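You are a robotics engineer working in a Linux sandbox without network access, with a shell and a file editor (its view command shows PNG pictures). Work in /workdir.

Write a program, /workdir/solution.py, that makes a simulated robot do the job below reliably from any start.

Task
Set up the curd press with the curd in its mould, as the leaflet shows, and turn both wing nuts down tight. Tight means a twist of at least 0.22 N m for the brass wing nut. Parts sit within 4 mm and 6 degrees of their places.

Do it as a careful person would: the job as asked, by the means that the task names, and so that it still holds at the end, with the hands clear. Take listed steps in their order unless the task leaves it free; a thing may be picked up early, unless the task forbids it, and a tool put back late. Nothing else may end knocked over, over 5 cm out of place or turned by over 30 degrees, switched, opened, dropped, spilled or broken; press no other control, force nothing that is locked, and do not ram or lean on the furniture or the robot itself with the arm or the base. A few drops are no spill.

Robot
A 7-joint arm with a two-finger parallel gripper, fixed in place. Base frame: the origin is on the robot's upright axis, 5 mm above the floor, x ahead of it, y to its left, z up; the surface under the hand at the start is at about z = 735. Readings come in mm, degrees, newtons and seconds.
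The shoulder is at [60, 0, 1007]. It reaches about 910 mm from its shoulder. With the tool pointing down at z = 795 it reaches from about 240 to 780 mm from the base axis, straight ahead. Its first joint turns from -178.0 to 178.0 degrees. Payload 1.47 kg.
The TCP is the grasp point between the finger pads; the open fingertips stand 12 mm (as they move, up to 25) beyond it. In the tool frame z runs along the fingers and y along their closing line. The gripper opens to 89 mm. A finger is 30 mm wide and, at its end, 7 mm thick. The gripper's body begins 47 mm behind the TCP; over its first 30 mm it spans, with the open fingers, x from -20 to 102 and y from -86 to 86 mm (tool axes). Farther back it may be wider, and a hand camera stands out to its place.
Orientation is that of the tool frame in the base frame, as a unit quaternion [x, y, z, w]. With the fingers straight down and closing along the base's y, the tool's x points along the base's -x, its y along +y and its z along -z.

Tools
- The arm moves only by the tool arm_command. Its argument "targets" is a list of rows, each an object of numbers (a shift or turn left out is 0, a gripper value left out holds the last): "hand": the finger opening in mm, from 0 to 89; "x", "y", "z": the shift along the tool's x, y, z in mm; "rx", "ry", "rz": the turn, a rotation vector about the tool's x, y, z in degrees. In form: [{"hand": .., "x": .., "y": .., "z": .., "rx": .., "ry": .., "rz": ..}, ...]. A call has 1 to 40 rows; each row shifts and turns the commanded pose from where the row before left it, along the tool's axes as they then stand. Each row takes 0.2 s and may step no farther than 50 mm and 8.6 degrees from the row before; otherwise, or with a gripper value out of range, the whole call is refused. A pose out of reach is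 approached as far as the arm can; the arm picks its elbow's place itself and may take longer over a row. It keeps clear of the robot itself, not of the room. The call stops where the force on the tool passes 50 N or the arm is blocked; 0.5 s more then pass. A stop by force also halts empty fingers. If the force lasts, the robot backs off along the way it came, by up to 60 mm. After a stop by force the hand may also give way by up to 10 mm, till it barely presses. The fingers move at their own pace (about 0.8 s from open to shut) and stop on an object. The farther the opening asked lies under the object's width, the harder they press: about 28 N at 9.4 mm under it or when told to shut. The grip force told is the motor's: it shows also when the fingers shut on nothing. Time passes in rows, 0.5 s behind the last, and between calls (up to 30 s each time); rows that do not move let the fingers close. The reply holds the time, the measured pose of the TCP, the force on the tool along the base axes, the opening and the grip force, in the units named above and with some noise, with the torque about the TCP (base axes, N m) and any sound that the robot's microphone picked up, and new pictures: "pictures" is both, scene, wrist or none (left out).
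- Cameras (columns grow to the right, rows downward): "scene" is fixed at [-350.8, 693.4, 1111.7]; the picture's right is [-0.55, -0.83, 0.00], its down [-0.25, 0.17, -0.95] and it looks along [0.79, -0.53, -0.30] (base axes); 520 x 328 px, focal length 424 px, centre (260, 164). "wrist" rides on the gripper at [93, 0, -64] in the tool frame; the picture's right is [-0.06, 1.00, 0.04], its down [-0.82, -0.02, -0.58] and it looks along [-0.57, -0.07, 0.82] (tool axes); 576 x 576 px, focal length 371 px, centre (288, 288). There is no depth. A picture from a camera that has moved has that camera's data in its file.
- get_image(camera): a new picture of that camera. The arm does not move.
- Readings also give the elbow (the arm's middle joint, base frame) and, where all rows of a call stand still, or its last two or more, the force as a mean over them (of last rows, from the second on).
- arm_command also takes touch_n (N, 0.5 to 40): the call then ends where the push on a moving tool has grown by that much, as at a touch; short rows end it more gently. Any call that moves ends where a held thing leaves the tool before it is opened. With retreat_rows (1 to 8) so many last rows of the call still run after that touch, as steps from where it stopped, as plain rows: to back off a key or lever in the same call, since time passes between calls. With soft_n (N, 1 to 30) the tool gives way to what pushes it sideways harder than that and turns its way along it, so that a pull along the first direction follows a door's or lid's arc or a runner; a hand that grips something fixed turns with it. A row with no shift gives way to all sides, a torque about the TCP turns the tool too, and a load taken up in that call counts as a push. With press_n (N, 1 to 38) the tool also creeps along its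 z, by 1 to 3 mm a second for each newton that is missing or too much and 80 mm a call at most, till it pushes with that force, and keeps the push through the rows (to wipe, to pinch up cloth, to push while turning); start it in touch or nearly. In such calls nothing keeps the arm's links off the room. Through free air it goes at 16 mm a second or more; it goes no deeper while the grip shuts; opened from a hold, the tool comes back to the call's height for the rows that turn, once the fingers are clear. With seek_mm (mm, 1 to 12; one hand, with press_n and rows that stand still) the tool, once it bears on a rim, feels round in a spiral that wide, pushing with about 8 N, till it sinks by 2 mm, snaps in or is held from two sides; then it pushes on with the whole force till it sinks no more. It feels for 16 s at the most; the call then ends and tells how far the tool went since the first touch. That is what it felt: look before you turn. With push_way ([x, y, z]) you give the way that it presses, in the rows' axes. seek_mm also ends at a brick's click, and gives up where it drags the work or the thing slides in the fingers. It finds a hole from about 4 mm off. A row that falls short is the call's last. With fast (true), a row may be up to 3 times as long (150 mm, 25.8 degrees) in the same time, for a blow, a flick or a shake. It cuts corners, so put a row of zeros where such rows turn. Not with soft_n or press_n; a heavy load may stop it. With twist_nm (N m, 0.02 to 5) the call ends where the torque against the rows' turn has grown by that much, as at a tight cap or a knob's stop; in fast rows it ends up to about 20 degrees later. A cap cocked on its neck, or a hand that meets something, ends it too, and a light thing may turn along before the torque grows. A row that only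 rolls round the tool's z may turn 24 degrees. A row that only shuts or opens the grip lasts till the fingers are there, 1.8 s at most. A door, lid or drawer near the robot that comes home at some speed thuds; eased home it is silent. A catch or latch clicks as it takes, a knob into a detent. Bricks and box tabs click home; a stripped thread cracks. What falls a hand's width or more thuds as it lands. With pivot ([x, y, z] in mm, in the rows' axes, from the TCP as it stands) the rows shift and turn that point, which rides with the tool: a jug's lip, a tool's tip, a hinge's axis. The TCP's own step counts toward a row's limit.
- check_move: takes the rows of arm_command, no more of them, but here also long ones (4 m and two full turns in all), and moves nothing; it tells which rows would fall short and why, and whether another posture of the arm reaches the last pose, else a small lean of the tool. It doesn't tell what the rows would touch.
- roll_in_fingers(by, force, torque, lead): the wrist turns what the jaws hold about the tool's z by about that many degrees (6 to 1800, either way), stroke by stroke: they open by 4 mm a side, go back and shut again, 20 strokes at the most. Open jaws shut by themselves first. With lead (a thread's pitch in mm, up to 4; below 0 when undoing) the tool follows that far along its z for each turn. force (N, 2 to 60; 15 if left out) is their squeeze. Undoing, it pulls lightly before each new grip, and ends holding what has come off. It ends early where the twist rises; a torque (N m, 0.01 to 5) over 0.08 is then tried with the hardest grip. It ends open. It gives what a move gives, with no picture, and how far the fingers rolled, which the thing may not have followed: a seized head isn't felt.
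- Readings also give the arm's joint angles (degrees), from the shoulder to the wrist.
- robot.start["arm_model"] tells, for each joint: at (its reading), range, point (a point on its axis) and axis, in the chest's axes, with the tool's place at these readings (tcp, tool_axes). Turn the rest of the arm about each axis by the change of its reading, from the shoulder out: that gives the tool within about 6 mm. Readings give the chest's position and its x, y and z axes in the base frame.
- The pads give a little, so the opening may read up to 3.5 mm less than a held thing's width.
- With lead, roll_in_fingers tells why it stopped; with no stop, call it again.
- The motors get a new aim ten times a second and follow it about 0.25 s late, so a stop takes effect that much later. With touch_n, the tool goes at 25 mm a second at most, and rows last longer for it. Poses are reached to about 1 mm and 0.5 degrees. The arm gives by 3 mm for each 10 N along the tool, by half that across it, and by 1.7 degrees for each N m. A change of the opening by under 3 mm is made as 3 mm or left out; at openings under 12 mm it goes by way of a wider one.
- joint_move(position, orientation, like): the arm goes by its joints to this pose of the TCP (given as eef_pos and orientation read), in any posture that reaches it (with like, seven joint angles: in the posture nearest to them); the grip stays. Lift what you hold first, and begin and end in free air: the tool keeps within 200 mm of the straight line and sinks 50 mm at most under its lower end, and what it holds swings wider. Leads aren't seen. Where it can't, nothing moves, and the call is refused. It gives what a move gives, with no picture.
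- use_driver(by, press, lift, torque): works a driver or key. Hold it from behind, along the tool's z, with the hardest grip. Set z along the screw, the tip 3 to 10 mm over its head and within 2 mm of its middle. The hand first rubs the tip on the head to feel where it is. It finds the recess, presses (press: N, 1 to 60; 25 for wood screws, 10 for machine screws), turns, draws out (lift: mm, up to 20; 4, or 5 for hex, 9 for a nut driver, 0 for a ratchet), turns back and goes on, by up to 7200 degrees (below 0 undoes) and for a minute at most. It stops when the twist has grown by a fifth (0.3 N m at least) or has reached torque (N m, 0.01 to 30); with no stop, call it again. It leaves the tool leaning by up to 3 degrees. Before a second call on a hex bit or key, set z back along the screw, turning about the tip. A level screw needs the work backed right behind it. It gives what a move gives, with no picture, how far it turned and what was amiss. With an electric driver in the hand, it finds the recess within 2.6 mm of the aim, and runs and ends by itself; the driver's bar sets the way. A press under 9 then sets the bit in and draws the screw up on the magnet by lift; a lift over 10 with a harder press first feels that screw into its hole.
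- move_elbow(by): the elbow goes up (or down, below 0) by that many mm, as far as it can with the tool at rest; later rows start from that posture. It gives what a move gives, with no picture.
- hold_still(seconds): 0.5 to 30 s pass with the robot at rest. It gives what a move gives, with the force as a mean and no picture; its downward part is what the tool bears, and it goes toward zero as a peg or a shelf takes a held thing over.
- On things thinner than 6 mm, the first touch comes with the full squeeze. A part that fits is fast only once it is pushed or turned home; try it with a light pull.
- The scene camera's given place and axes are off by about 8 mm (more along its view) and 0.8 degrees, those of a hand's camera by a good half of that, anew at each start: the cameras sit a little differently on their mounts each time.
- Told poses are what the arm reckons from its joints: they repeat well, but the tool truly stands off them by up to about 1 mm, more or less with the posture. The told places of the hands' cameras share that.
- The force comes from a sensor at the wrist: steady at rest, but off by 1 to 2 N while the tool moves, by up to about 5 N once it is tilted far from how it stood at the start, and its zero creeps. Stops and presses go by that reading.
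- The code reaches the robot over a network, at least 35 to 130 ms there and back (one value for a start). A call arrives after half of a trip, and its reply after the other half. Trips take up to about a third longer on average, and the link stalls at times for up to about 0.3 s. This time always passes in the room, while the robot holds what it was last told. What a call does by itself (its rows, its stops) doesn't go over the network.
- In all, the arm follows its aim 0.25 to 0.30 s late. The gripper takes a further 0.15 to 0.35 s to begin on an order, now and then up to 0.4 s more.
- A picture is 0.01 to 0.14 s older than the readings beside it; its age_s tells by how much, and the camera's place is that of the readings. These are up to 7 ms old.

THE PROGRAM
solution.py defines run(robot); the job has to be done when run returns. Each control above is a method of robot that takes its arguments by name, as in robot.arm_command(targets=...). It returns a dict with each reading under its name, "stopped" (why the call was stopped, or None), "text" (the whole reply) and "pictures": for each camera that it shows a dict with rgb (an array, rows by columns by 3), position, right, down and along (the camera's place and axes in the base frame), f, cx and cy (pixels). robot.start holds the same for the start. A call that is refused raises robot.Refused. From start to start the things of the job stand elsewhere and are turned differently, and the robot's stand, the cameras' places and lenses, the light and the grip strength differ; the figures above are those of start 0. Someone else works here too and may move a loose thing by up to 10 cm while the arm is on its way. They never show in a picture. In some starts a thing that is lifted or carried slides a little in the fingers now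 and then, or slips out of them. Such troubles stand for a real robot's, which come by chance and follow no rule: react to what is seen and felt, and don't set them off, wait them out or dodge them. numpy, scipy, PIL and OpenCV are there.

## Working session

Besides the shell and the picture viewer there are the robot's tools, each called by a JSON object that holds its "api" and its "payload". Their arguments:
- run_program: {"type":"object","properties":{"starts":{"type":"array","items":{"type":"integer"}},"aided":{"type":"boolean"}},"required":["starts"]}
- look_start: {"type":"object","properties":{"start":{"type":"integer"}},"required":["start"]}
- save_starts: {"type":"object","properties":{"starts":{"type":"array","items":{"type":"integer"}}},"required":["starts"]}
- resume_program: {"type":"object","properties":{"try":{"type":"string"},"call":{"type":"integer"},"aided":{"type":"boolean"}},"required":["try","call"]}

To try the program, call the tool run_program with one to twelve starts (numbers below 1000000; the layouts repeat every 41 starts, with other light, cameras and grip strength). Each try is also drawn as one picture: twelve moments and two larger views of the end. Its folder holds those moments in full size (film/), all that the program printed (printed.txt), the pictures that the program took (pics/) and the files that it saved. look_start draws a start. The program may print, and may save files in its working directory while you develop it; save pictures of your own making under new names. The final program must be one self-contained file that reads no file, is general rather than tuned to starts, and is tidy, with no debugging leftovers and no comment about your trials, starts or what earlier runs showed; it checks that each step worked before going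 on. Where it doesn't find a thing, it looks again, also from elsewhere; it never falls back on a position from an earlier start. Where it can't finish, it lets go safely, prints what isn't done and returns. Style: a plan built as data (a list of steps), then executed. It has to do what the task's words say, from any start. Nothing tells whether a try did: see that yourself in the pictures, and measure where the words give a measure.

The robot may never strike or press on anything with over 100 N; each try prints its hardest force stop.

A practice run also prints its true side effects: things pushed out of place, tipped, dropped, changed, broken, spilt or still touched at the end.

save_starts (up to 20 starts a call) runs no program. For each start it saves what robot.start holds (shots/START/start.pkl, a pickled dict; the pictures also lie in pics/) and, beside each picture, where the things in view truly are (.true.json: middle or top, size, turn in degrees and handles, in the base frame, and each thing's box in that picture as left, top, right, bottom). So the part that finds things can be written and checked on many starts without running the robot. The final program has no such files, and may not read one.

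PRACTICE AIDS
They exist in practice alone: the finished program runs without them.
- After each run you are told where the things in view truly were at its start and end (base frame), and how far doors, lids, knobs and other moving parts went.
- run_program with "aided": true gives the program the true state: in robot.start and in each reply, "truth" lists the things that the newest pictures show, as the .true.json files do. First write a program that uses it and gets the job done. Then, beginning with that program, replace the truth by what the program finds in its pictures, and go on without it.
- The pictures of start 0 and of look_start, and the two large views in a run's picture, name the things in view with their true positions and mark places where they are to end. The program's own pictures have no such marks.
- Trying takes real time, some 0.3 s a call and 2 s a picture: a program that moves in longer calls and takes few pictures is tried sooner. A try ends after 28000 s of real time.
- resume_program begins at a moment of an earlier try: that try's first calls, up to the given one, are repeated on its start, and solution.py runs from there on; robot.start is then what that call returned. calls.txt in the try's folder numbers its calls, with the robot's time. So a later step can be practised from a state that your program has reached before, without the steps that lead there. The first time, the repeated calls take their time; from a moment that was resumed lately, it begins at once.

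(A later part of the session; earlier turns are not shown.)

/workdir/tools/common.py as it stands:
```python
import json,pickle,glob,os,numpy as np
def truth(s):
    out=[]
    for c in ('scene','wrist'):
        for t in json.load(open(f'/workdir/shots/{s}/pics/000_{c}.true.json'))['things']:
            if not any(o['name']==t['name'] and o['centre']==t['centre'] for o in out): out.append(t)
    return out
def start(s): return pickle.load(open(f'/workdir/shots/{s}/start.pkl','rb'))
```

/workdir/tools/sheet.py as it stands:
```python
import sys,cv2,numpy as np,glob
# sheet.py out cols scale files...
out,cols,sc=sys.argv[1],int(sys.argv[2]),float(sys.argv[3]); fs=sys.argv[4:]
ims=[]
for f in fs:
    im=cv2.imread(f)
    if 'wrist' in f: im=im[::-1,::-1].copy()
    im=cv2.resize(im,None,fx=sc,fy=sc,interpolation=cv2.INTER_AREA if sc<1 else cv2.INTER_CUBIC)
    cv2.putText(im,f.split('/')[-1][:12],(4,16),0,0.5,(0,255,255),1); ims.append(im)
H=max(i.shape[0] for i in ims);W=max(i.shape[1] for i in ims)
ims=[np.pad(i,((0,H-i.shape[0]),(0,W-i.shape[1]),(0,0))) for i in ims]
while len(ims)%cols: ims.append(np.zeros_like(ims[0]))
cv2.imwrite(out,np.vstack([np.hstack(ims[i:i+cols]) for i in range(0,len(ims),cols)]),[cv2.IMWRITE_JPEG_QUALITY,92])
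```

```bash
cd /workdir; cat >> tools/common.py <<'E'
import cv2
from scipy.spatial.transform import Rotation as Rot
class Cam:
    def __init__(s,f,x=np.zeros(6)):
        j=json.load(open(f[:-3]+'json')); s.im=cv2.imread(f)
        R=Rot.from_matrix(np.array([j['right'],j['down'],j['along']]).T).as_matrix()
        x=np.array(x,float)
        s.p=np.array(j['position'])+R@x[:3]; s.R=R@Rot.from_rotvec(np.radians(x[3:6])).as_matrix(); s.f=j['f']; s.c=np.array([j['cx'],j['cy']])-0.5
    def proj(s,X):
        q=(np.array(X,float)-s.p)@s.R; return s.f*q[...,:2]/q[...,2:]+s.c
    def ray(s,uv):
        uv=(np.array(uv,float)-s.c)/s.f; return np.concatenate([uv,np.ones_like(uv[...,:1])],-1)@s.R.T
    def plane(s,uv,z):
        r=s.ray(uv); return s.p+r*((z-s.p[2])/r[...,2:])
    def ortho(s,c,z,half,k=4,ang=0):
        g=(np.arange(int(2*half*k))+0.5)/k-half; U,V=np.meshgrid(g,-g); a=np.radians(ang)
        X=np.stack([c[0]+U*np.cos(a)-V*np.sin(a),c[1]+U*np.sin(a)+V*np.cos(a),np.full_like(U,z)],-1); uv=s.proj(X).astype(np.float32)
        return cv2.remap(s.im,uv[...,0],uv[...,1],cv2.INTER_CUBIC)
def circle(c,r,z,n=90):
    a=np.linspace(0,2*np.pi,n,endpoint=False); return np.c_[c[0]+r*np.cos(a),c[1]+r*np.sin(a),np.full(n,z)]
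def crop(cam,X,pts,half,k):
    c=np.round(cam.proj(X)).astype(int); im=np.pad(cam.im,((600,600),(600,600),(0,0)))[c[1]+600-half:c[1]+600+half,c[0]+600-half:c[0]+600+half]
    im=cv2.resize(im,None,fx=k,fy=k,interpolation=cv2.INTER_CUBIC)
    for u in cam.proj(pts) if len(pts) else []:
        q=((u-c+half+0.5)*k-0.5); cv2.circle(im,(int(round(q[0])),int(round(q[1]))),1,(0,0,255),-1)
    return im[::-1,::-1]
E
python3 - <<'E'
import sys,re; sys.path.insert(0,'/workdir/tools')
from common import *
x=[3.04,-3.397,-4.682,0.281,0.186,-0.121]
C=lambda n:Cam(f'runs/005_start0/pics/{n:03d}_wrist.png',x)
Z=735
def R(c,l): return np.vstack([circle(c,r,Z+z,36) for r,z in l])
ims=[crop(C(9),[274,255,746],R([274,255],[(55,22),(52,22),(35,8)]),120,2),
 crop(C(11),[199,385,756],R([199,385],[(27,42),(29,21),(27,0)]),80,3),
 crop(C(12),[264,520,774],R([264,520],[(33.5,72),(30.5,72),(33.5,6)]),120,2),
 crop(C(13),[147,494,754],R([147,494],[(29.5,0),(29.5,12),(11,12),(11,38)]),60,4),
 crop(C(17),[388,22,758],R([388,22],[(21.5,0),(21.5,46)]),60,4),
 C(20).ortho([580,-82],753,120,2,114)]
cv2.imwrite('pics/a.jpg',np.vstack([np.hstack(ims[:3]),np.hstack(ims[3:])]))
# FK check
m=start(0)['arm_model']
def fk(q):
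    R=np.eye(3);p=np.zeros(3)
    for i in range(7):
        Ri=Rot.from_rotvec(np.array(m['axis'][i])*np.radians(q[i]-m['at'][i])).as_matrix(); pt=np.array(m['point'][i])
        p=p+R@(pt-Ri@pt); R=R@Ri
    return R@m['tcp']+p+[0,0,1007]
for l in open('runs/005_start0/printed.txt'):
    if l.startswith('go'):
        g=re.findall(r'\[([^\]]*)\]',l); A=lambda t:np.array(t.replace(',',' ').split(),float)
        print(np.round(fk(A(g[-1]))-A(g[0])-A(g[1]),1),end=' ')
E
```

```text
[ 0.4 -0.1 -0.3] [ 0.3 -0.2  0.2] [-0.2 -0.4 -0.4] [-0.2  0.3  0.1] [-0.1  0.3  0.4] [-0.3  0.  -0.5] [ 0.1 -0.2 -0.3] [ 0.1 -0.   0.1] [-0.4 -0.2 -0.2] [ 0.6 -0.2 -0.1] [-0.4 -0.   0.1] [ 0.1 -0.2 -0.1] [ 0.2  0.1 -0. ] [ 0.1 -0.2 -0.1] [-0.1 -0.1 -0.3] [ 0.1  0.4 -0. ] [ 0.3 -0.1  0.2] [ 0.   0.6 -0.2] [-0.4 -0.2 -0.5] [ 0.1 -0.1 -0.5] [ 0.1  0.5 -0. ] [-0.   0.1 -0.2] 
```

View /workdir/pics/a.jpg

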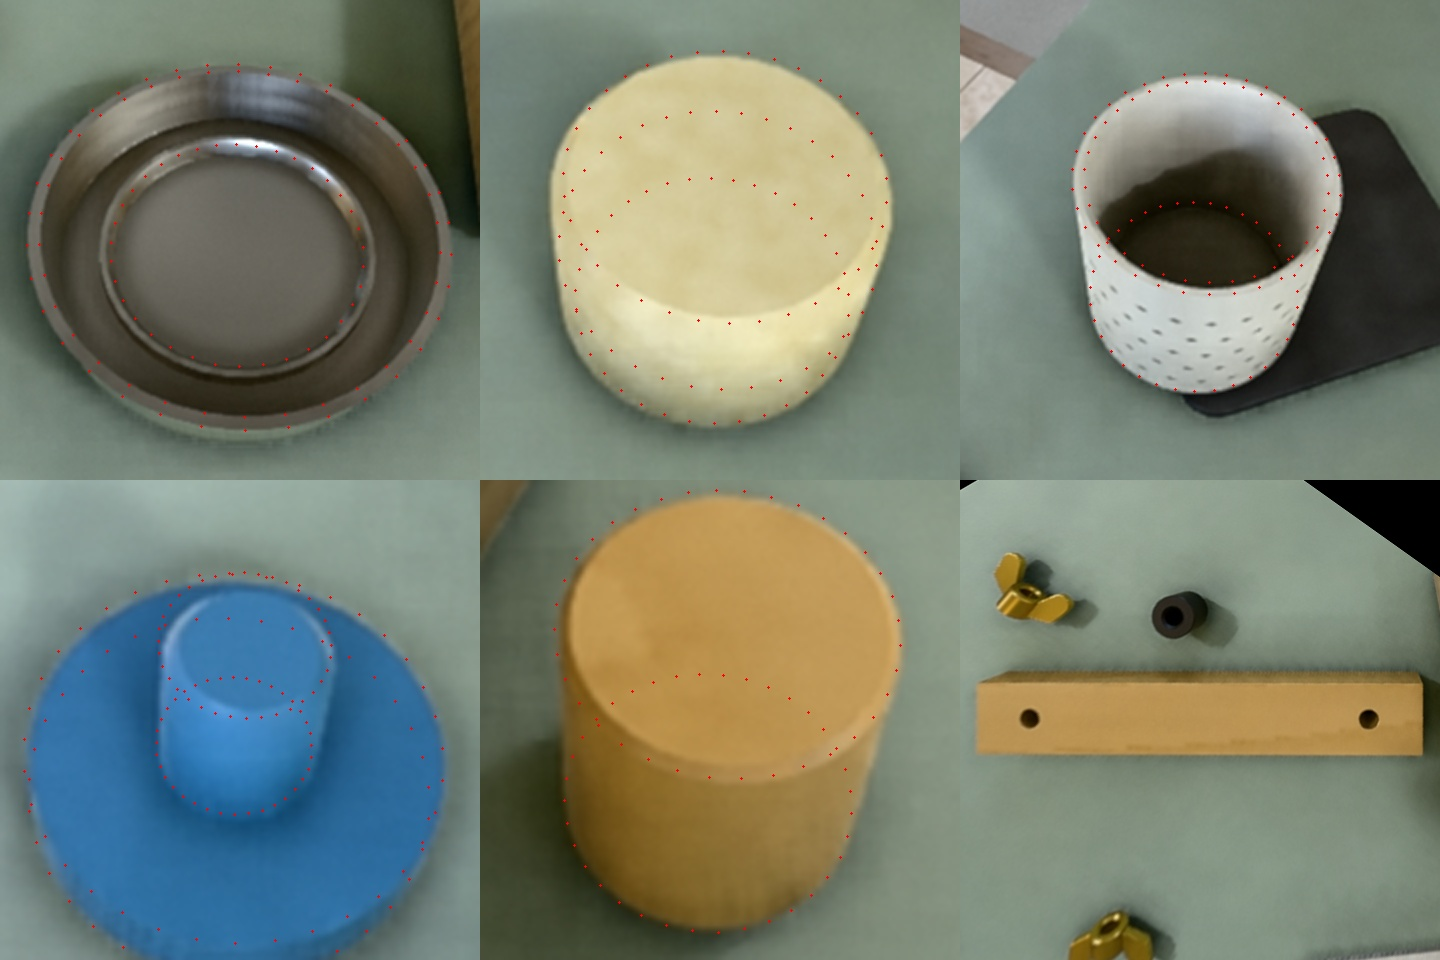

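```bash
cd /workdir; cat > dev/lib1.py <<'E'
import numpy as np, cv2, pickle, json
from scipy.spatial.transform import Rotation as Rot
SH = np.array([60., 0, 1007]); UP = np.array([0, 0, 1.])
def rz(a): return Rot.from_euler('z', a, degrees=True).as_matrix()
def rv(v): return Rot.from_rotvec(np.radians(v)).as_matrix()
def wrap(a): return (a + 180) % 360 - 180
def dirv(a): return np.array([np.cos(np.radians(a)), np.sin(np.radians(a)), 0])
def bearing(p): return np.degrees(np.arctan2(p[1] - SH[1], p[0] - SH[0]))
DOWN = np.diag([1., -1, -1])
def tool(az, lean=0.):
    """camera side towards az; fingertips leaned towards the camera side"""
    return rz(az) @ DOWN @ rv([0, lean, 0])
def polar(p, R):
    b = bearing(p); L = rz(-b) @ R; z = L[:, 2]
    ax = np.cross(-UP, z); n = np.linalg.norm(ax)
    lean = ax / max(n, 1e-9) * np.degrees(np.arctan2(n, -z[2])); x = rv(-lean) @ L[:, 0]
    return np.array([np.hypot(*(p - SH)[:2]), b, p[2], lean[0], lean[1], np.degrees(np.arctan2(x[1], x[0]))])
def unpolar(q):
    p = SH + q[0] * dirv(q[1]); p[2] = q[2]
    return p, rz(q[1]) @ rv([q[3], q[4], 0]) @ rz(q[5]) @ DOWN
class Arm:
    def __init__(s, robot):
        s.r = robot; s.take(robot.start)
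    def take(s, r):
        s.last = r
        s.p = np.array(r['eef_pos'], float); s.R = Rot.from_quat(r['orientation']).as_matrix()
        return r
    def show(s, tag=''):
        r = s.last
        extra = {k: v for k, v in r.items() if k not in ('stopped', 'text', 'time', 'eef_pos', 'orientation', 'force', 'wrist_torque', 'finger_gap', 'finger_force', 'joint angles', 'elbow', "joints allow a turn about the tool's z of", 'chest position', 'chest axes', 'truth', 'pictures', 'arm_model')}
        print(tag, r['eef_pos'], 'F', r['force'], 'T', r['wrist_torque'], 'gap', r['finger_gap'], r['finger_force'], r['stopped'] or '', [int(j) for j in r['joint angles']], 't', r['time'], extra or '')
    def path(s, poses, hand=None, still=0, tag='', **kw):
        rows = []; p0, R0 = s.p, s.R
        for p, R in poses:
            rows.append(dict(zip(('x', 'y', 'z', 'rx', 'ry', 'rz'), map(float, (*(R0.T @ (p - p0)), *np.degrees(Rot.from_matrix(R0.T @ R).as_rotvec()))))))
            p0, R0 = p, R
        rows += [{'x': 0.} for _ in range(still)]
        if hand is not None: rows[0]['hand'] = float(hand)
        while rows:
            k = dict(kw)
            if len(rows) > 40: k.pop('pictures', None)
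            r = s.take(s.r.arm_command(targets=rows[:40], **k)); rows = rows[40:]
            if r['stopped']: break
        s.show(f"{tag} err {np.round(s.p - p0, 1)} {np.round(np.degrees(Rot.from_matrix(s.R @ R0.T).as_rotvec()), 1)}")
        return r
    def go(s, p=None, R=None, step=40., turn=8., **kw):
        p = s.p if p is None else np.array(p, float); R = s.R if R is None else R
        w = Rot.from_matrix(s.R.T @ R).as_rotvec()
        n = max(1, int(np.ceil(max(np.linalg.norm(p - s.p) / step, np.degrees(np.linalg.norm(w)) / turn))))
        return s.path([(s.p + (p - s.p) * t, s.R @ Rot.from_rotvec(w * t).as_matrix()) for t in np.arange(1, n + 1) / n], **kw)
    def swing(s, p, R, **kw):
        a, b = polar(s.p, s.R), polar(np.array(p, float), R); d = abs(b - a)
        n = int(max(np.linalg.norm([d[0], d[2], np.radians(d[1]) * max(a[0], b[0])]) / 42, (abs((b - a)[1] + (b - a)[5]) + np.hypot(d[3], d[4]) + .5*d[1]) / 7.5)) + 1
        return s.path([unpolar(a + (b - a) * t) for t in np.arange(1, n + 1) / n], **kw)
    def hand(s, w, **kw):
        s.take(s.r.arm_command(targets=[{'hand': float(w)}, {'x': 0.}, {'x': 0.}], **kw)); s.show(f'hand {w}')
    def z(s, z, **kw): return s.go([s.p[0], s.p[1], z], **kw)
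    def over(s, p, R, z=1030, **kw):
        if s.p[2] < z - 5: s.z(z)
        s.swing([p[0], p[1], z], R, **kw)
    def fine(s, p, R, **kw):
        s.go(p, R); s.go(p, R, **kw)
def look_pose(target, dist, R, off=(0, -.1)):
    d = np.array([-0.57, -0.07, 0.82]) + off[0] * np.array([-0.06, 1, 0.04]) + off[1] * np.array([-0.82, -0.02, -0.58]); d /= np.linalg.norm(d)
    return np.array(target) - R @ (np.array([93, 0, -64.]) + dist * d), R
def tr(a, *names):
    for t in a.last['truth']:
        if any(n in t['name'] for n in names): print('   TRUE', t['name'], t['centre'], t['size'], t['yaw'], t['tilt'], t['foot_top_z'], {k: v for k, v in t.items() if k not in ('name', 'centre', 'size', 'yaw', 'tilt', 'foot_top_z', 'box')} or '')
E
cat > dev/e2.py <<'E'
def run(robot):
    a = Arm(robot)
    B = np.array([465., 148, 735])
    a.z(1080)
    for az, lean in ((20, 35), (110, 20), (-70, 20), (-130, 0), (170, 0)):
        p, R = look_pose(B + [0, 0, 130], 300, tool(az, lean), (0, -.2))
        a.swing(p, R, pictures='wrist')
    a.swing([44, 428, 1080], tool(56.5))
    a.z(860, pictures='scene')
    a.go(R=tool(146.5), pictures='scene')
    a.hand(45, pictures='both'); a.hand(20, pictures='both'); a.hand(0, pictures='both'); a.hand(89)
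    a.swing(a.p, tool(-33.5), pictures='scene')
    # dish
    D = np.array([274., 255, 735])
    R = tool(-40)
    g = D + 53.5 * R[:, 1] + [0, 0, 22 + 12]
    a.over(g, R, hand=16)
    a.fine(g + [0, 0, 25], R, pictures='wrist')
    a.go(g, R, touch_n=4, pictures='wrist')
    a.hand(0, pictures='both'); tr(a, 'dish')
    a.z(1000, pictures='both'); tr(a, 'dish')
E
cat dev/lib1.py dev/e2.py > solution.py
```

```text
(no output)
```

{"api": "run_program", "payload": {"starts": [0], "aided": true}}

```text
start 0: the program ran to its end; ended at 66 s after 22 calls; force stops 0; side effects: press dish is still touched; picture: runs/006_start0/film.png
truly, at the start (base frame, mm): curd press base middle [465.0, 148.0, 836.0], turned -56.0 degrees; steel drip dish middle [274.0, 255.0, 746.0], turned -45.0 degrees; white mould middle [264.0, 520.0, 774.0], turned -77.0 degrees; round curd middle [199.0, 385.0, 756.0], turned 13.0 degrees; blue follower disc middle [147.0, 494.0, 754.0], turned -144.0 degrees; wooden pusher block middle [388.0, 22.0, 758.0], turned -149.0 degrees; pressure bar middle [580.0, -82.0, 744.0], turned 114.0 degrees; black spacer middle [613.0, -316.0, 744.0], turned 164.0 degrees; black spacer middle [539.0, -115.0, 744.0], turned 30.0 degrees; brass wing nut middle [715.0, -78.0, 743.0], turned 116.0 degrees; brass wing nut middle [562.0, -192.0, 743.0], turned -107.0 degrees; small slate board middle [304.0, 520.0, 738.0], turned -11.0 degrees; leaflet middle [663.0, 240.0, 862.0], turned -59.0 degrees
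truly, at the end (base frame, mm): curd press base middle [465.0, 148.0, 836.0], turned -56.0 degrees; steel drip dish middle [275.0, 255.0, 968.0], turned -47.0 degrees; white mould middle [264.0, 520.0, 774.0], turned -77.0 degrees; round curd middle [199.0, 385.0, 756.0], turned 13.0 degrees; blue follower disc middle [147.0, 494.0, 754.0], turned -144.0 degrees; wooden pusher block middle [388.0, 22.0, 758.0], turned -149.0 degrees; pressure bar middle [580.0, -82.0, 744.0], turned 114.0 degrees; black spacer middle [613.0, -316.0, 744.0], turned 164.0 degrees; black spacer middle [539.0, -115.0, 744.0], turned 30.0 degrees; brass wing nut middle [562.0, -192.0, 743.0], turned -107.0 degrees; small slate board middle [304.0, 520.0, 738.0], turned -11.0 degrees
0, -140] t 30.9 
 err [0.4 1.4 0.4] [-0.1 -0.1 -0.4] [44.4, 429.4, 1080.4] F [0.0, -0.5, 0.6] T [0.07, 0.02, -0.01] gap 88.8 0.0  [71, -10, 18, 108, 3, 81, 33] t 35.5 
 err [-0.5 -0.2 -0.4] [-0.1  0.2  0.1] [43.9, 429.2, 859.6] F [0.7, -0.1, 0.3] T [0.02, 0.1, -0.01] gap 88.8 0.1  [70, 1, 22, 134, 0, 44, 36] t 37.5 
 err [-0.4  0.   0.2] [-0.  -0.1 -0.1] [43.5, 429.2, 859.8] F [0.3, 0.0, 0.2] T [0.02, 0.05, -0.02] gap 88.8 0.1  [67, 1, 25, 134, -1, 44, -53] t 40.5 
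hand 45 [43.5, 429.1, 859.8] F [0.4, -0.1, 0.2] T [0.03, 0.05, -0.01] gap 45.1 0.1  [67, 1, 25, 134, -1, 44, -53] t 42.4 {'mean force': [0.29, -0.08, 0.22]}
hand 20 [43.5, 429.1, 859.8] F [0.3, 0.1, 0.2] T [0.0, 0.05, -0.01] gap 19.9 0.0  [67, 1, 25, 134, -1, 44, -53] t 44.2 {'mean force': [0.28, -0.02, 0.24]}
hand 0 [43.5, 429.1, 859.8] F [0.4, -0.1, 0.3] T [0.02, 0.05, -0.01] gap 0.0 21.7  [67, 1, 25, 134, -1, 44, -53] t 45.9 {'mean force': [0.23, -0.01, 0.24]}
hand 89 [43.5, 429.1, 859.8] F [0.2, 0.2, 0.2] T [-0.02, 0.04, -0.01] gap 88.8 0.0  [67, 1, 25, 134, -1, 44, -53] t 48.1 {'mean force': [0.24, 0.0, 0.28]}
 err [ 0.3 -0.1  0.7] [0.5 0.1 0. ] [43.8, 429.0, 860.5] F [0.1, -0.1, 0.4] T [0.01, 0.01, 0.0] gap 88.8 0.1  [66, 1, 25, 134, 0, 43, 126] t 53.5 
 err [-0.7  1.   0.1] [-0.2 -0.2  0.2] [43.1, 430.0, 1030.1] F [0.4, 0.4, 0.9] T [-0.04, 0.07, -0.01] gap 88.8 0.0  [64, -10, 25, 116, 4, 72, 121] t 55.2 
 err [-0.1 -0.  -0.1] [-0.2  0.1  0.1] [239.5, 214.0, 1029.9] F [0.8, 0.3, 0.3] T [-0.03, 0.12, 0.01] gap 16.4 0.1  [53, -39, -2, 140, -1, 79, 91] t 57.6 
 err [0.3 0.3 0.2] [-0.2  0.2  0.1] [239.9, 214.3, 794.2] F [0.5, 0.2, 1.0] T [-0.03, 0.06, 0.0] gap 16.4 0.1  [51, -15, -2, 166, -1, 29, 90] t 59.4 
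 err [ 0.2 -0.   0.1] [ 0.4 -0.2  0. ] [239.8, 214.0, 794.1] F [0.1, -0.4, 0.1] T [0.06, 0.02, 0.0] gap 16.4 0.0  [51, -16, -2, 167, -1, 28, 90] t 60.2 
 err [-0.   0.3 -0.4] [ 0.2 -0.1 -0.4] [239.6, 214.3, 768.6] F [0.4, -0.2, 0.5] T [0.03, 0.06, -0.01] gap 16.4 0.0  [51, -9, -1, 167, 0, 21, 90] t 61.9 
hand 0 [240.0, 214.7, 769.3] F [1.0, -0.4, 2.8] T [0.28, -0.15, -0.06] gap 6.1 27.1  [51, -9, -1, 168, 0, 21, 91] t 63.7 {'mean force': [0.57, -0.44, 1.95]}
   TRUE steel drip dish [275.0, 253.0, 746.0] [110.0, 110.0, 22.0] -47.0 0 [735.0, 758.0] 
 err [ 0.8  2.8 -0.9] [-0.6  0.6  0.1] [240.8, 217.5, 999.1] F [0.4, -0.2, -0.9] T [-0.01, 0.09, 0.0] gap 5.2 27.1  [53, -39, -2, 145, -1, 73, 92] t 65.7 
   TRUE steel drip dish [275.0, 255.0, 968.0] [110.0, 110.0, 22.0] -47.0 9 [947.0, 989.0]
```

```bash
cd /workdir; ls runs/006_start0/pics/*png | xargs -n1 basename | tr '\n' ' '; python3 tools/sheet.py pics/a.jpg 3 1 $(ls runs/006_start0/pics/*scene.png | sed -n '2,7p;8,9p'); python3 tools/sheet.py pics/b.jpg 4 0.7 $(ls runs/006_start0/pics/*wrist.png | sed -n '2,13p')
```

```text
000_scene.png 000_wrist.png 002_wrist.png 004_wrist.png 005_wrist.png 007_wrist.png 010_wrist.png 013_scene.png 014_scene.png 015_scene.png 015_wrist.png 016_scene.png 016_wrist.png 017_scene.png 017_wrist.png 019_scene.png 024_wrist.png 025_wrist.png 026_scene.png 026_wrist.png 027_scene.png 027_wrist.png 
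```

View /workdir/pics/a.jpg

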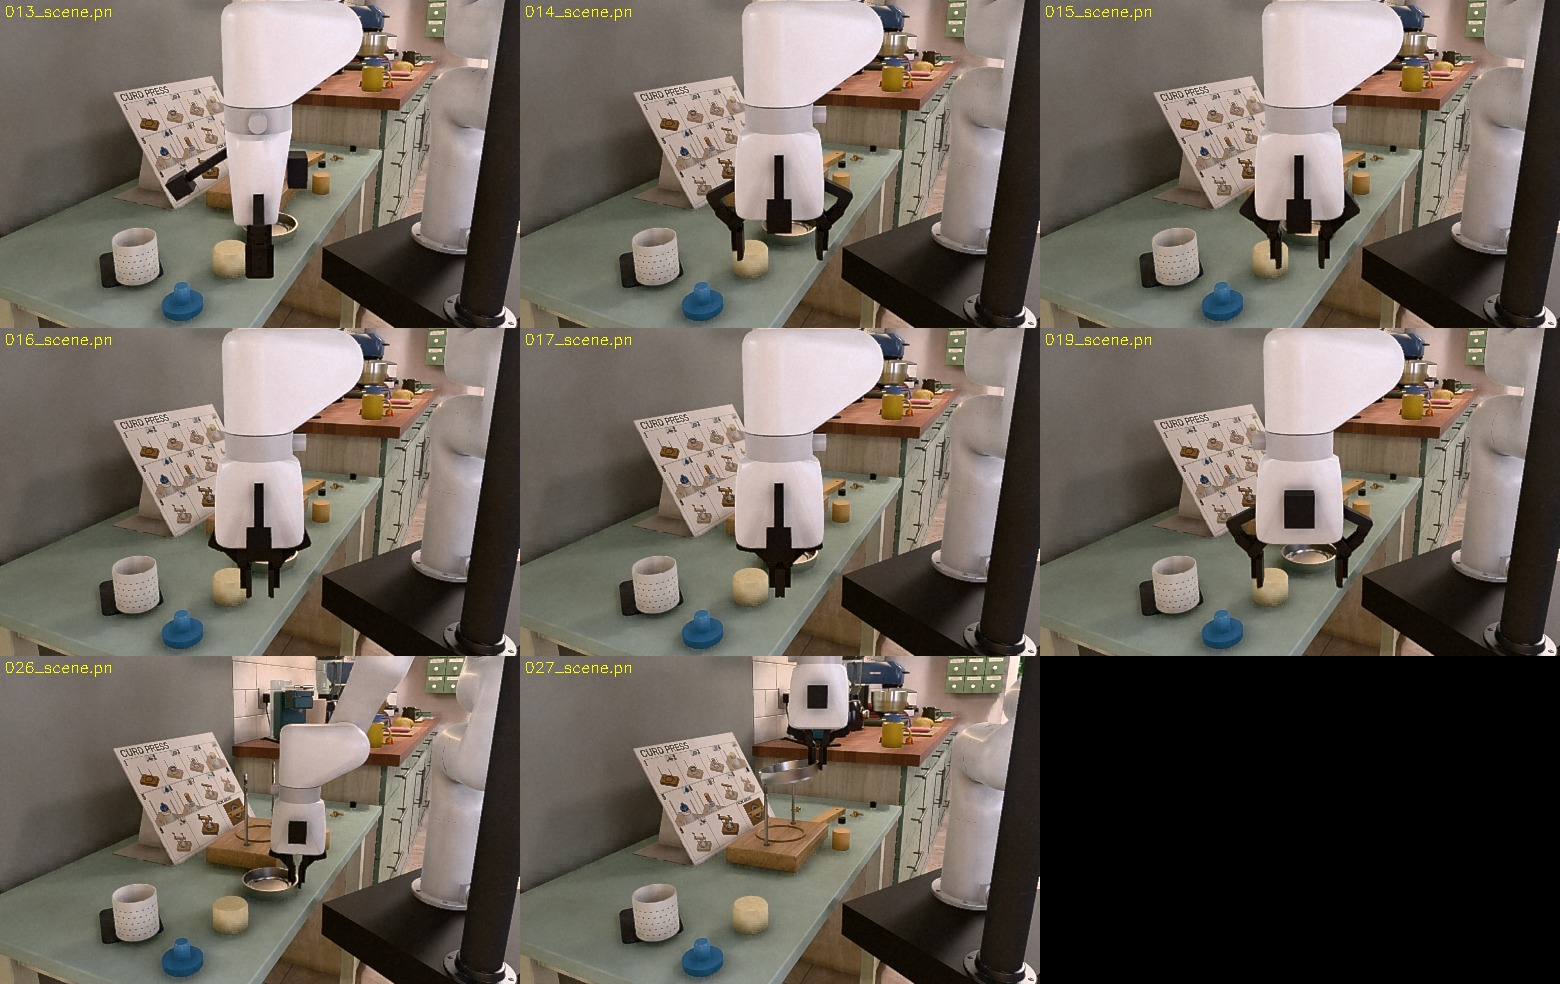

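View /workdir/pics/b.jpg

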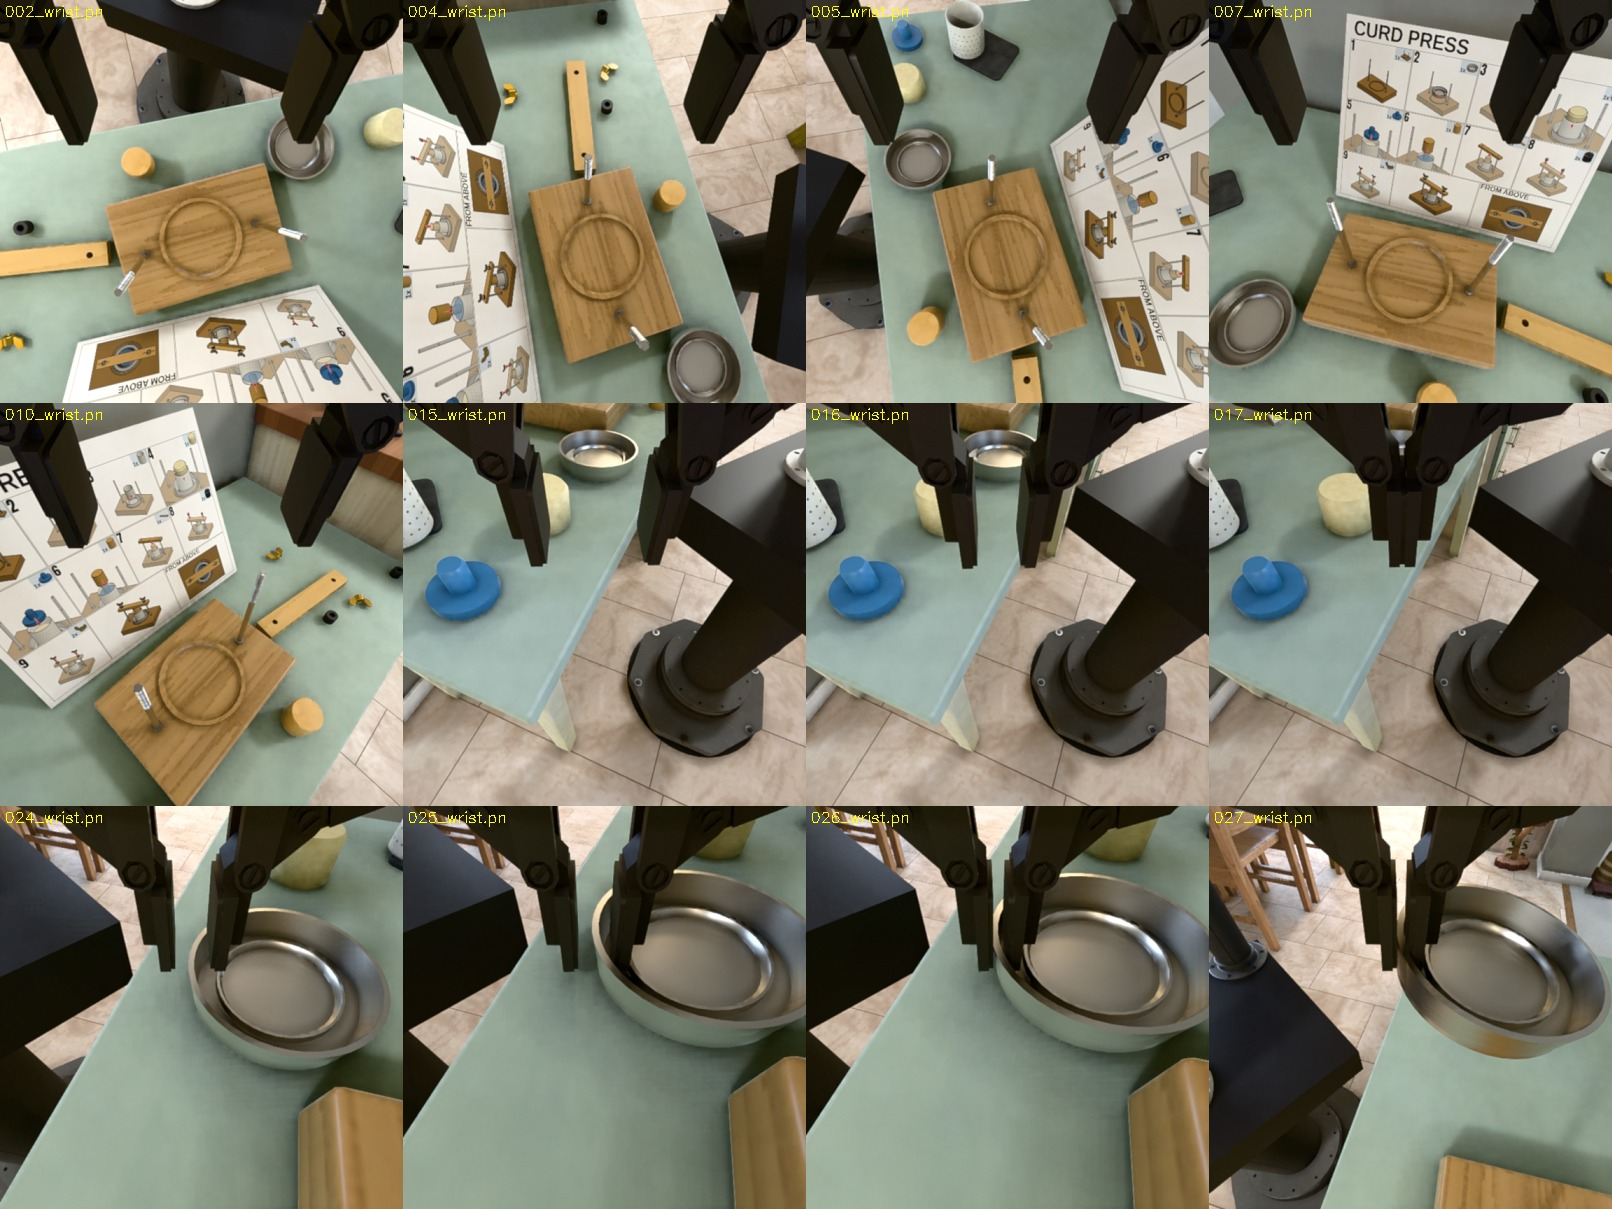

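```bash
cd /workdir; python3 - <<'E'
import sys,re; sys.path.insert(0,'/workdir/tools')
from common import *
x=[3.04,-3.397,-4.682,0.281,0.186,-0.121]
C=lambda n:Cam(f'runs/006_start0/pics/{n:03d}_wrist.png',x)
cs=[C(n) for n in (2,4,5,7,10)]
for z in range(762,778,2):
    o=[cv2.cvtColor(c.ortho([465,148],z,80,1,-56),cv2.COLOR_BGR2GRAY).astype(float) for c in cs]
    o=[a-cv2.GaussianBlur(a,(0,0),3) for a in o]; print(z,np.corrcoef([np.clip(a,-5,5).ravel() for a in o]).mean().round(3),end='; ')
u=np.array([np.cos(np.radians(-56)),np.sin(np.radians(-56))])
a=cs[0].ortho([465,148],770,135,3,-56); b=cs[3].ortho([465,148],770,135,3,-56)
t=[crop(c,[*([465,148]+s*85*u),930],circle([465,148]+s*85*u,4,938,12),20,4) for c in cs for s in (1,-1)]
cv2.imwrite('pics/a.jpg',np.vstack([np.hstack([a,b])[:,:1600],np.hstack(t)]),[1,95])
E
cat > dev/e3.py <<'E'
def run(robot):
    a = Arm(robot)
    Z = 735
    B = np.array([465., 148, Z + 35])
    def pick(g, R, w, name, shut=0):
        a.over(g, R, hand=w)
        a.fine(g + [0, 0, 45], R)
        a.fine(g, R)
        a.hand(shut, pictures='wrist'); tr(a, name)
        a.z(1030, pictures='wrist'); tr(a, name)
    def put(g, R, w, name, up=15, depth=8, n=3):
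        a.over(g, R)
        a.fine(g + [0, 0, up], R, pictures='wrist'); tr(a, name)
        a.go(g - [0, 0, depth], R, step=2, touch_n=n); tr(a, name)
        a.hand(w, pictures='wrist'); tr(a, name)
        a.z(a.p[2] + 60, pictures='wrist'); tr(a, name)
    D = np.array([274., 255, Z])
    R0 = tool(-40); R = R0 @ rv([-9, 0, 0])
    off = lambda R0: 55.8 * R0[:, 1] + [0, 0, 33.5]
    R = R0 @ rv([9, 0, 0])
    pick(D + off(R0), R, 16, 'dish')
    R0 = tool(-56 - 20)
    put(B + off(R0), R0 @ rv([9, 0, 0]), 14, 'dish')
    RP = tool(-10)
    pick(np.array([264., 520, 807]), tool(60), 89, 'mould', 55)
    put(B + [0, 0, 69], RP, 80, 'mould')
    g = np.array([199., 385, 777 + 4])
    R = tool(60)
    a.over(g, R, hand=80); a.fine(g + [0, 0, 45], R); a.fine(g, R)
    for w in (64, 60, 56.8): a.hand(w)
    a.z(1030, pictures='wrist'); tr(a, 'round curd')
    a.over(B, RP); a.fine(B + [0, 0, 69 + 46 + 6], RP, pictures='wrist'); tr(a, 'round curd', 'mould')
    a.go(B + [0, 0, 69 + 22], RP, step=2, touch_n=3, pictures='wrist'); tr(a, 'round curd')
    a.hand(70, pictures='wrist'); tr(a, 'round curd')
    a.z(a.p[2] + 60, pictures='wrist')
    pick(np.array([147., 494, 773 + 8]), tool(60), 45, 'follower')
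    put(B + [0, 0, 6 + 42 + 46], RP, 32, 'follower', up=28)
    pick(np.array([388., 22, 781 + 5]), tool(-120), 65, 'pusher')
    put(B + [0, 0, 6 + 42 + 38 + 51], RP, 60, 'pusher', up=8, depth=30)
    a.z(1030, pictures='both'); tr(a, '')
E
cat dev/lib1.py dev/e3.py > solution.py
```

```text
762 0.385; 764 0.457; 766 0.539; 768 0.623; 770 0.696; 772 0.738; 774 0.734; 776 0.692; 
```

View /workdir/pics/a.jpg

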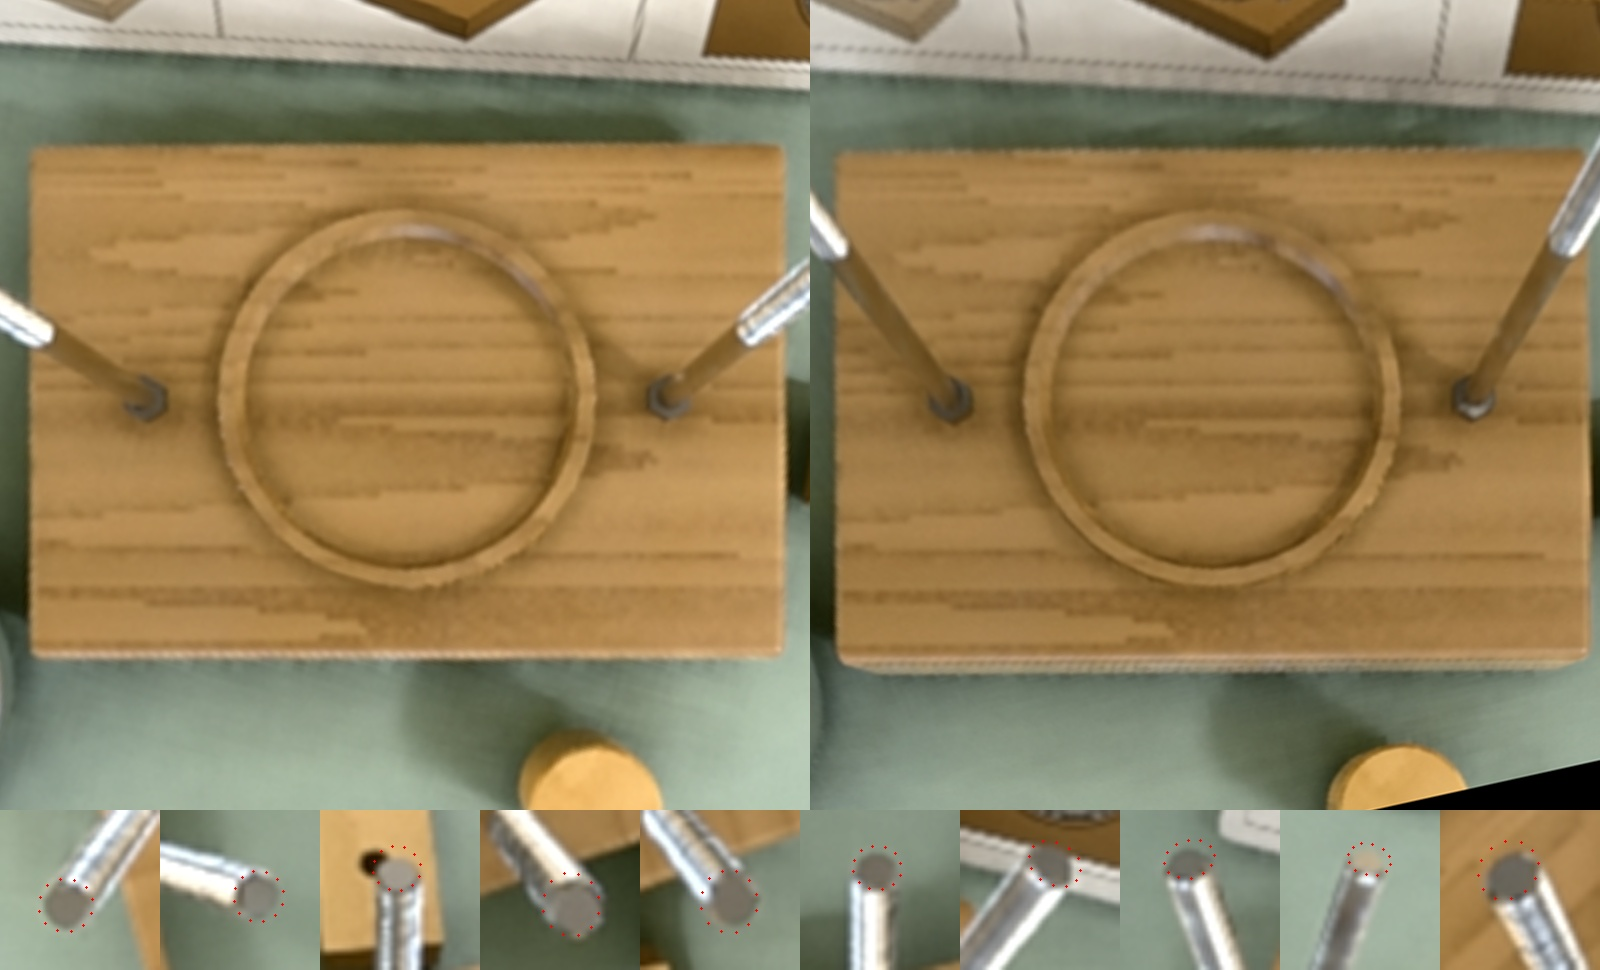

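```bash
cd /workdir; sed -i 's/Z + 35/Z + 38/' dev/e3.py; cat dev/lib1.py dev/e3.py > solution.py
```

```text
(no output)
```

{"api": "run_program", "payload": {"starts": [0], "aided": true}}

```text
start 0: the program ran to its end; ended at 134 s after 73 calls; force stops 0; side effects: press curd was dropped, not set down; picture: runs/007_start0/film.png
truly, at the start (base frame, mm): curd press base middle [465.0, 148.0, 836.0], turned -56.0 degrees; steel drip dish middle [274.0, 255.0, 746.0], turned -45.0 degrees; white mould middle [264.0, 520.0, 774.0], turned -77.0 degrees; round curd middle [199.0, 385.0, 756.0], turned 13.0 degrees; blue follower disc middle [147.0, 494.0, 754.0], turned -144.0 degrees; wooden pusher block middle [388.0, 22.0, 758.0], turned -149.0 degrees; pressure bar middle [580.0, -82.0, 744.0], turned 114.0 degrees; black spacer middle [613.0, -316.0, 744.0], turned 164.0 degrees; black spacer middle [539.0, -115.0, 744.0], turned 30.0 degrees; brass wing nut middle [715.0, -78.0, 743.0], turned 116.0 degrees; brass wing nut middle [562.0, -192.0, 743.0], turned -107.0 degrees; small slate board middle [304.0, 520.0, 738.0], turned -11.0 degrees; leaflet middle [663.0, 240.0, 862.0], turned -59.0 degrees
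truly, at the end (base frame, mm): curd press base middle [465.0, 148.0, 836.0], turned -56.0 degrees; steel drip dish middle [344.0, 313.0, 746.0], turned -47.0 degrees; white mould middle [464.0, 148.0, 808.0], turned -147.0 degrees; round curd middle [217.0, 371.0, 756.0], turned 10.0 degrees; blue follower disc middle [464.0, 148.0, 798.0], turned 144.0 degrees; wooden pusher block middle [464.0, 148.0, 814.0], turned -34.0 degrees; pressure bar middle [580.0, -82.0, 744.0], turned 114.0 degrees; black spacer middle [613.0, -316.0, 744.0], turned 164.0 degrees; black spacer middle [539.0, -115.0, 744.0], turned 30.0 degrees; brass wing nut middle [562.0, -192.0, 743.0], turned -107.0 degrees; leaflet middle [663.0, 240.0, 862.0], turned -59.0 degrees
 block [388.0, 21.0, 1002.0] [43.0, 43.0, 46.0] -149.0 0 [979.0, 1025.0] 
 err [ 0.4  1.1 -1.3] [-0.1  0.   0.1] [465.4, 149.1, 1028.7] F [0.0, -0.3, 0.3] T [0.06, 0.0, -0.01] gap 42.8 27.4  [-7, -10, 25, 116, 4, 72, 26] t 123.8 
 err [-0.2 -0.5  1.1] [-0.  -0.1  0. ] [464.8, 147.5, 919.1] F [0.1, 0.0, -0.1] T [0.01, 0.02, 0.0] gap 42.8 27.4  [-7, -4, 26, 129, 2, 54, 28] t 125.0 
 err [-0.1 -0.1 -0.5] [-0.1  0.  -0.1] [464.9, 147.9, 917.5] F [0.3, -0.4, 0.1] T [0.06, 0.04, 0.0] gap 42.8 27.7  [-7, -4, 26, 129, 2, 54, 28] t 125.8 
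   TRUE wooden pusher block [464.0, 148.0, 889.0] [43.0, 43.0, 46.0] -39.0 0 [866.0, 912.0] 
 err [ 0.  -0.1 -0.2] [ 0.3  0.3 -0.1] [465.0, 147.9, 879.8] F [0.5, -0.4, -0.2] T [0.06, 0.08, -0.01] gap 42.8 27.2  [-6, 0, 26, 132, 0, 48, 29] t 130.3 
   TRUE wooden pusher block [464.0, 148.0, 851.0] [43.0, 43.0, 46.0] -39.0 1 [828.0, 875.0] 
hand 60 [464.8, 147.9, 879.4] F [0.3, -0.4, 0.2] T [0.06, 0.05, 0.0] gap 59.6 0.0  [-6, 0, 26, 132, 0, 47, 29] t 131.9 {'mean force': [0.38, -0.19, 0.16]}
   TRUE wooden pusher block [464.0, 148.0, 814.0] [43.0, 43.0, 46.0] -34.0 0 [791.0, 837.0] 
 err [-0.5  0.3  0.5] [-0.  -0.1 -0. ] [464.3, 148.2, 939.9] F [0.2, -0.2, 0.3] T [0.03, 0.04, -0.01] gap 59.6 0.0  [-6, -6, 25, 127, 3, 57, 27] t 133.0 
   TRUE wooden pusher block [464.0, 148.0, 814.0] [43.0, 43.0, 46.0] -34.0 0 [791.0, 837.0] 
 err [-0.5 -0.9 -0.2] [ 0.1 -0.  -0. ] [463.8, 147.3, 1029.8] F [0.1, -0.5, 0.2] T [0.08, 0.02, -0.01] gap 59.6 0.0  [-6, -10, 24, 116, 4, 72, 26] t 134.2 
   TRUE curd press base [465.0, 148.0, 836.0] [250.0, 170.0, 203.0] -56.0 0 [735.0, 938.0] 
   TRUE steel drip dish [344.0, 313.0, 746.0] [110.0, 110.0, 22.0] -47.0 0 [735.0, 757.0] 
   TRUE white mould [464.0, 148.0, 808.0] [67.0, 67.0, 66.0] -147.0 0 [775.0, 841.0] 
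   TRUE round curd [217.0, 371.0, 756.0] [58.0, 58.0, 42.0] 10.0 0 [735.0, 777.0] 
   TRUE blue follower disc [464.0, 148.0, 798.0] [59.0, 59.0, 38.0] 144.0 0 [779.0, 817.0] 
   TRUE wooden pusher block [464.0, 148.0, 814.0] [43.0, 43.0, 46.0] -34.0 0 [791.0, 837.0] 
   TRUE pressure bar [580.0, -82.0, 744.0] [224.0, 36.0, 18.0] 114.0 0 [735.0, 753.0] 
   TRUE black spacer [613.0, -316.0, 744.0] [22.0, 22.0, 18.0] 164.0 0 [735.0, 753.0] 
   TRUE black spacer [539.0, -115.0, 744.0] [22.0, 22.0, 18.0] 30.0 0 [735.0, 753.0] 
   TRUE brass wing nut [562.0, -192.0, 743.0] [44.0, 17.0, 23.0] -107.0 90 [735.0, 752.0] 
   TRUE leaflet [663.0, 240.0, 862.0] [403.0, 185.0, 254.0] -59.0 0 [735.0, 989.0]
```

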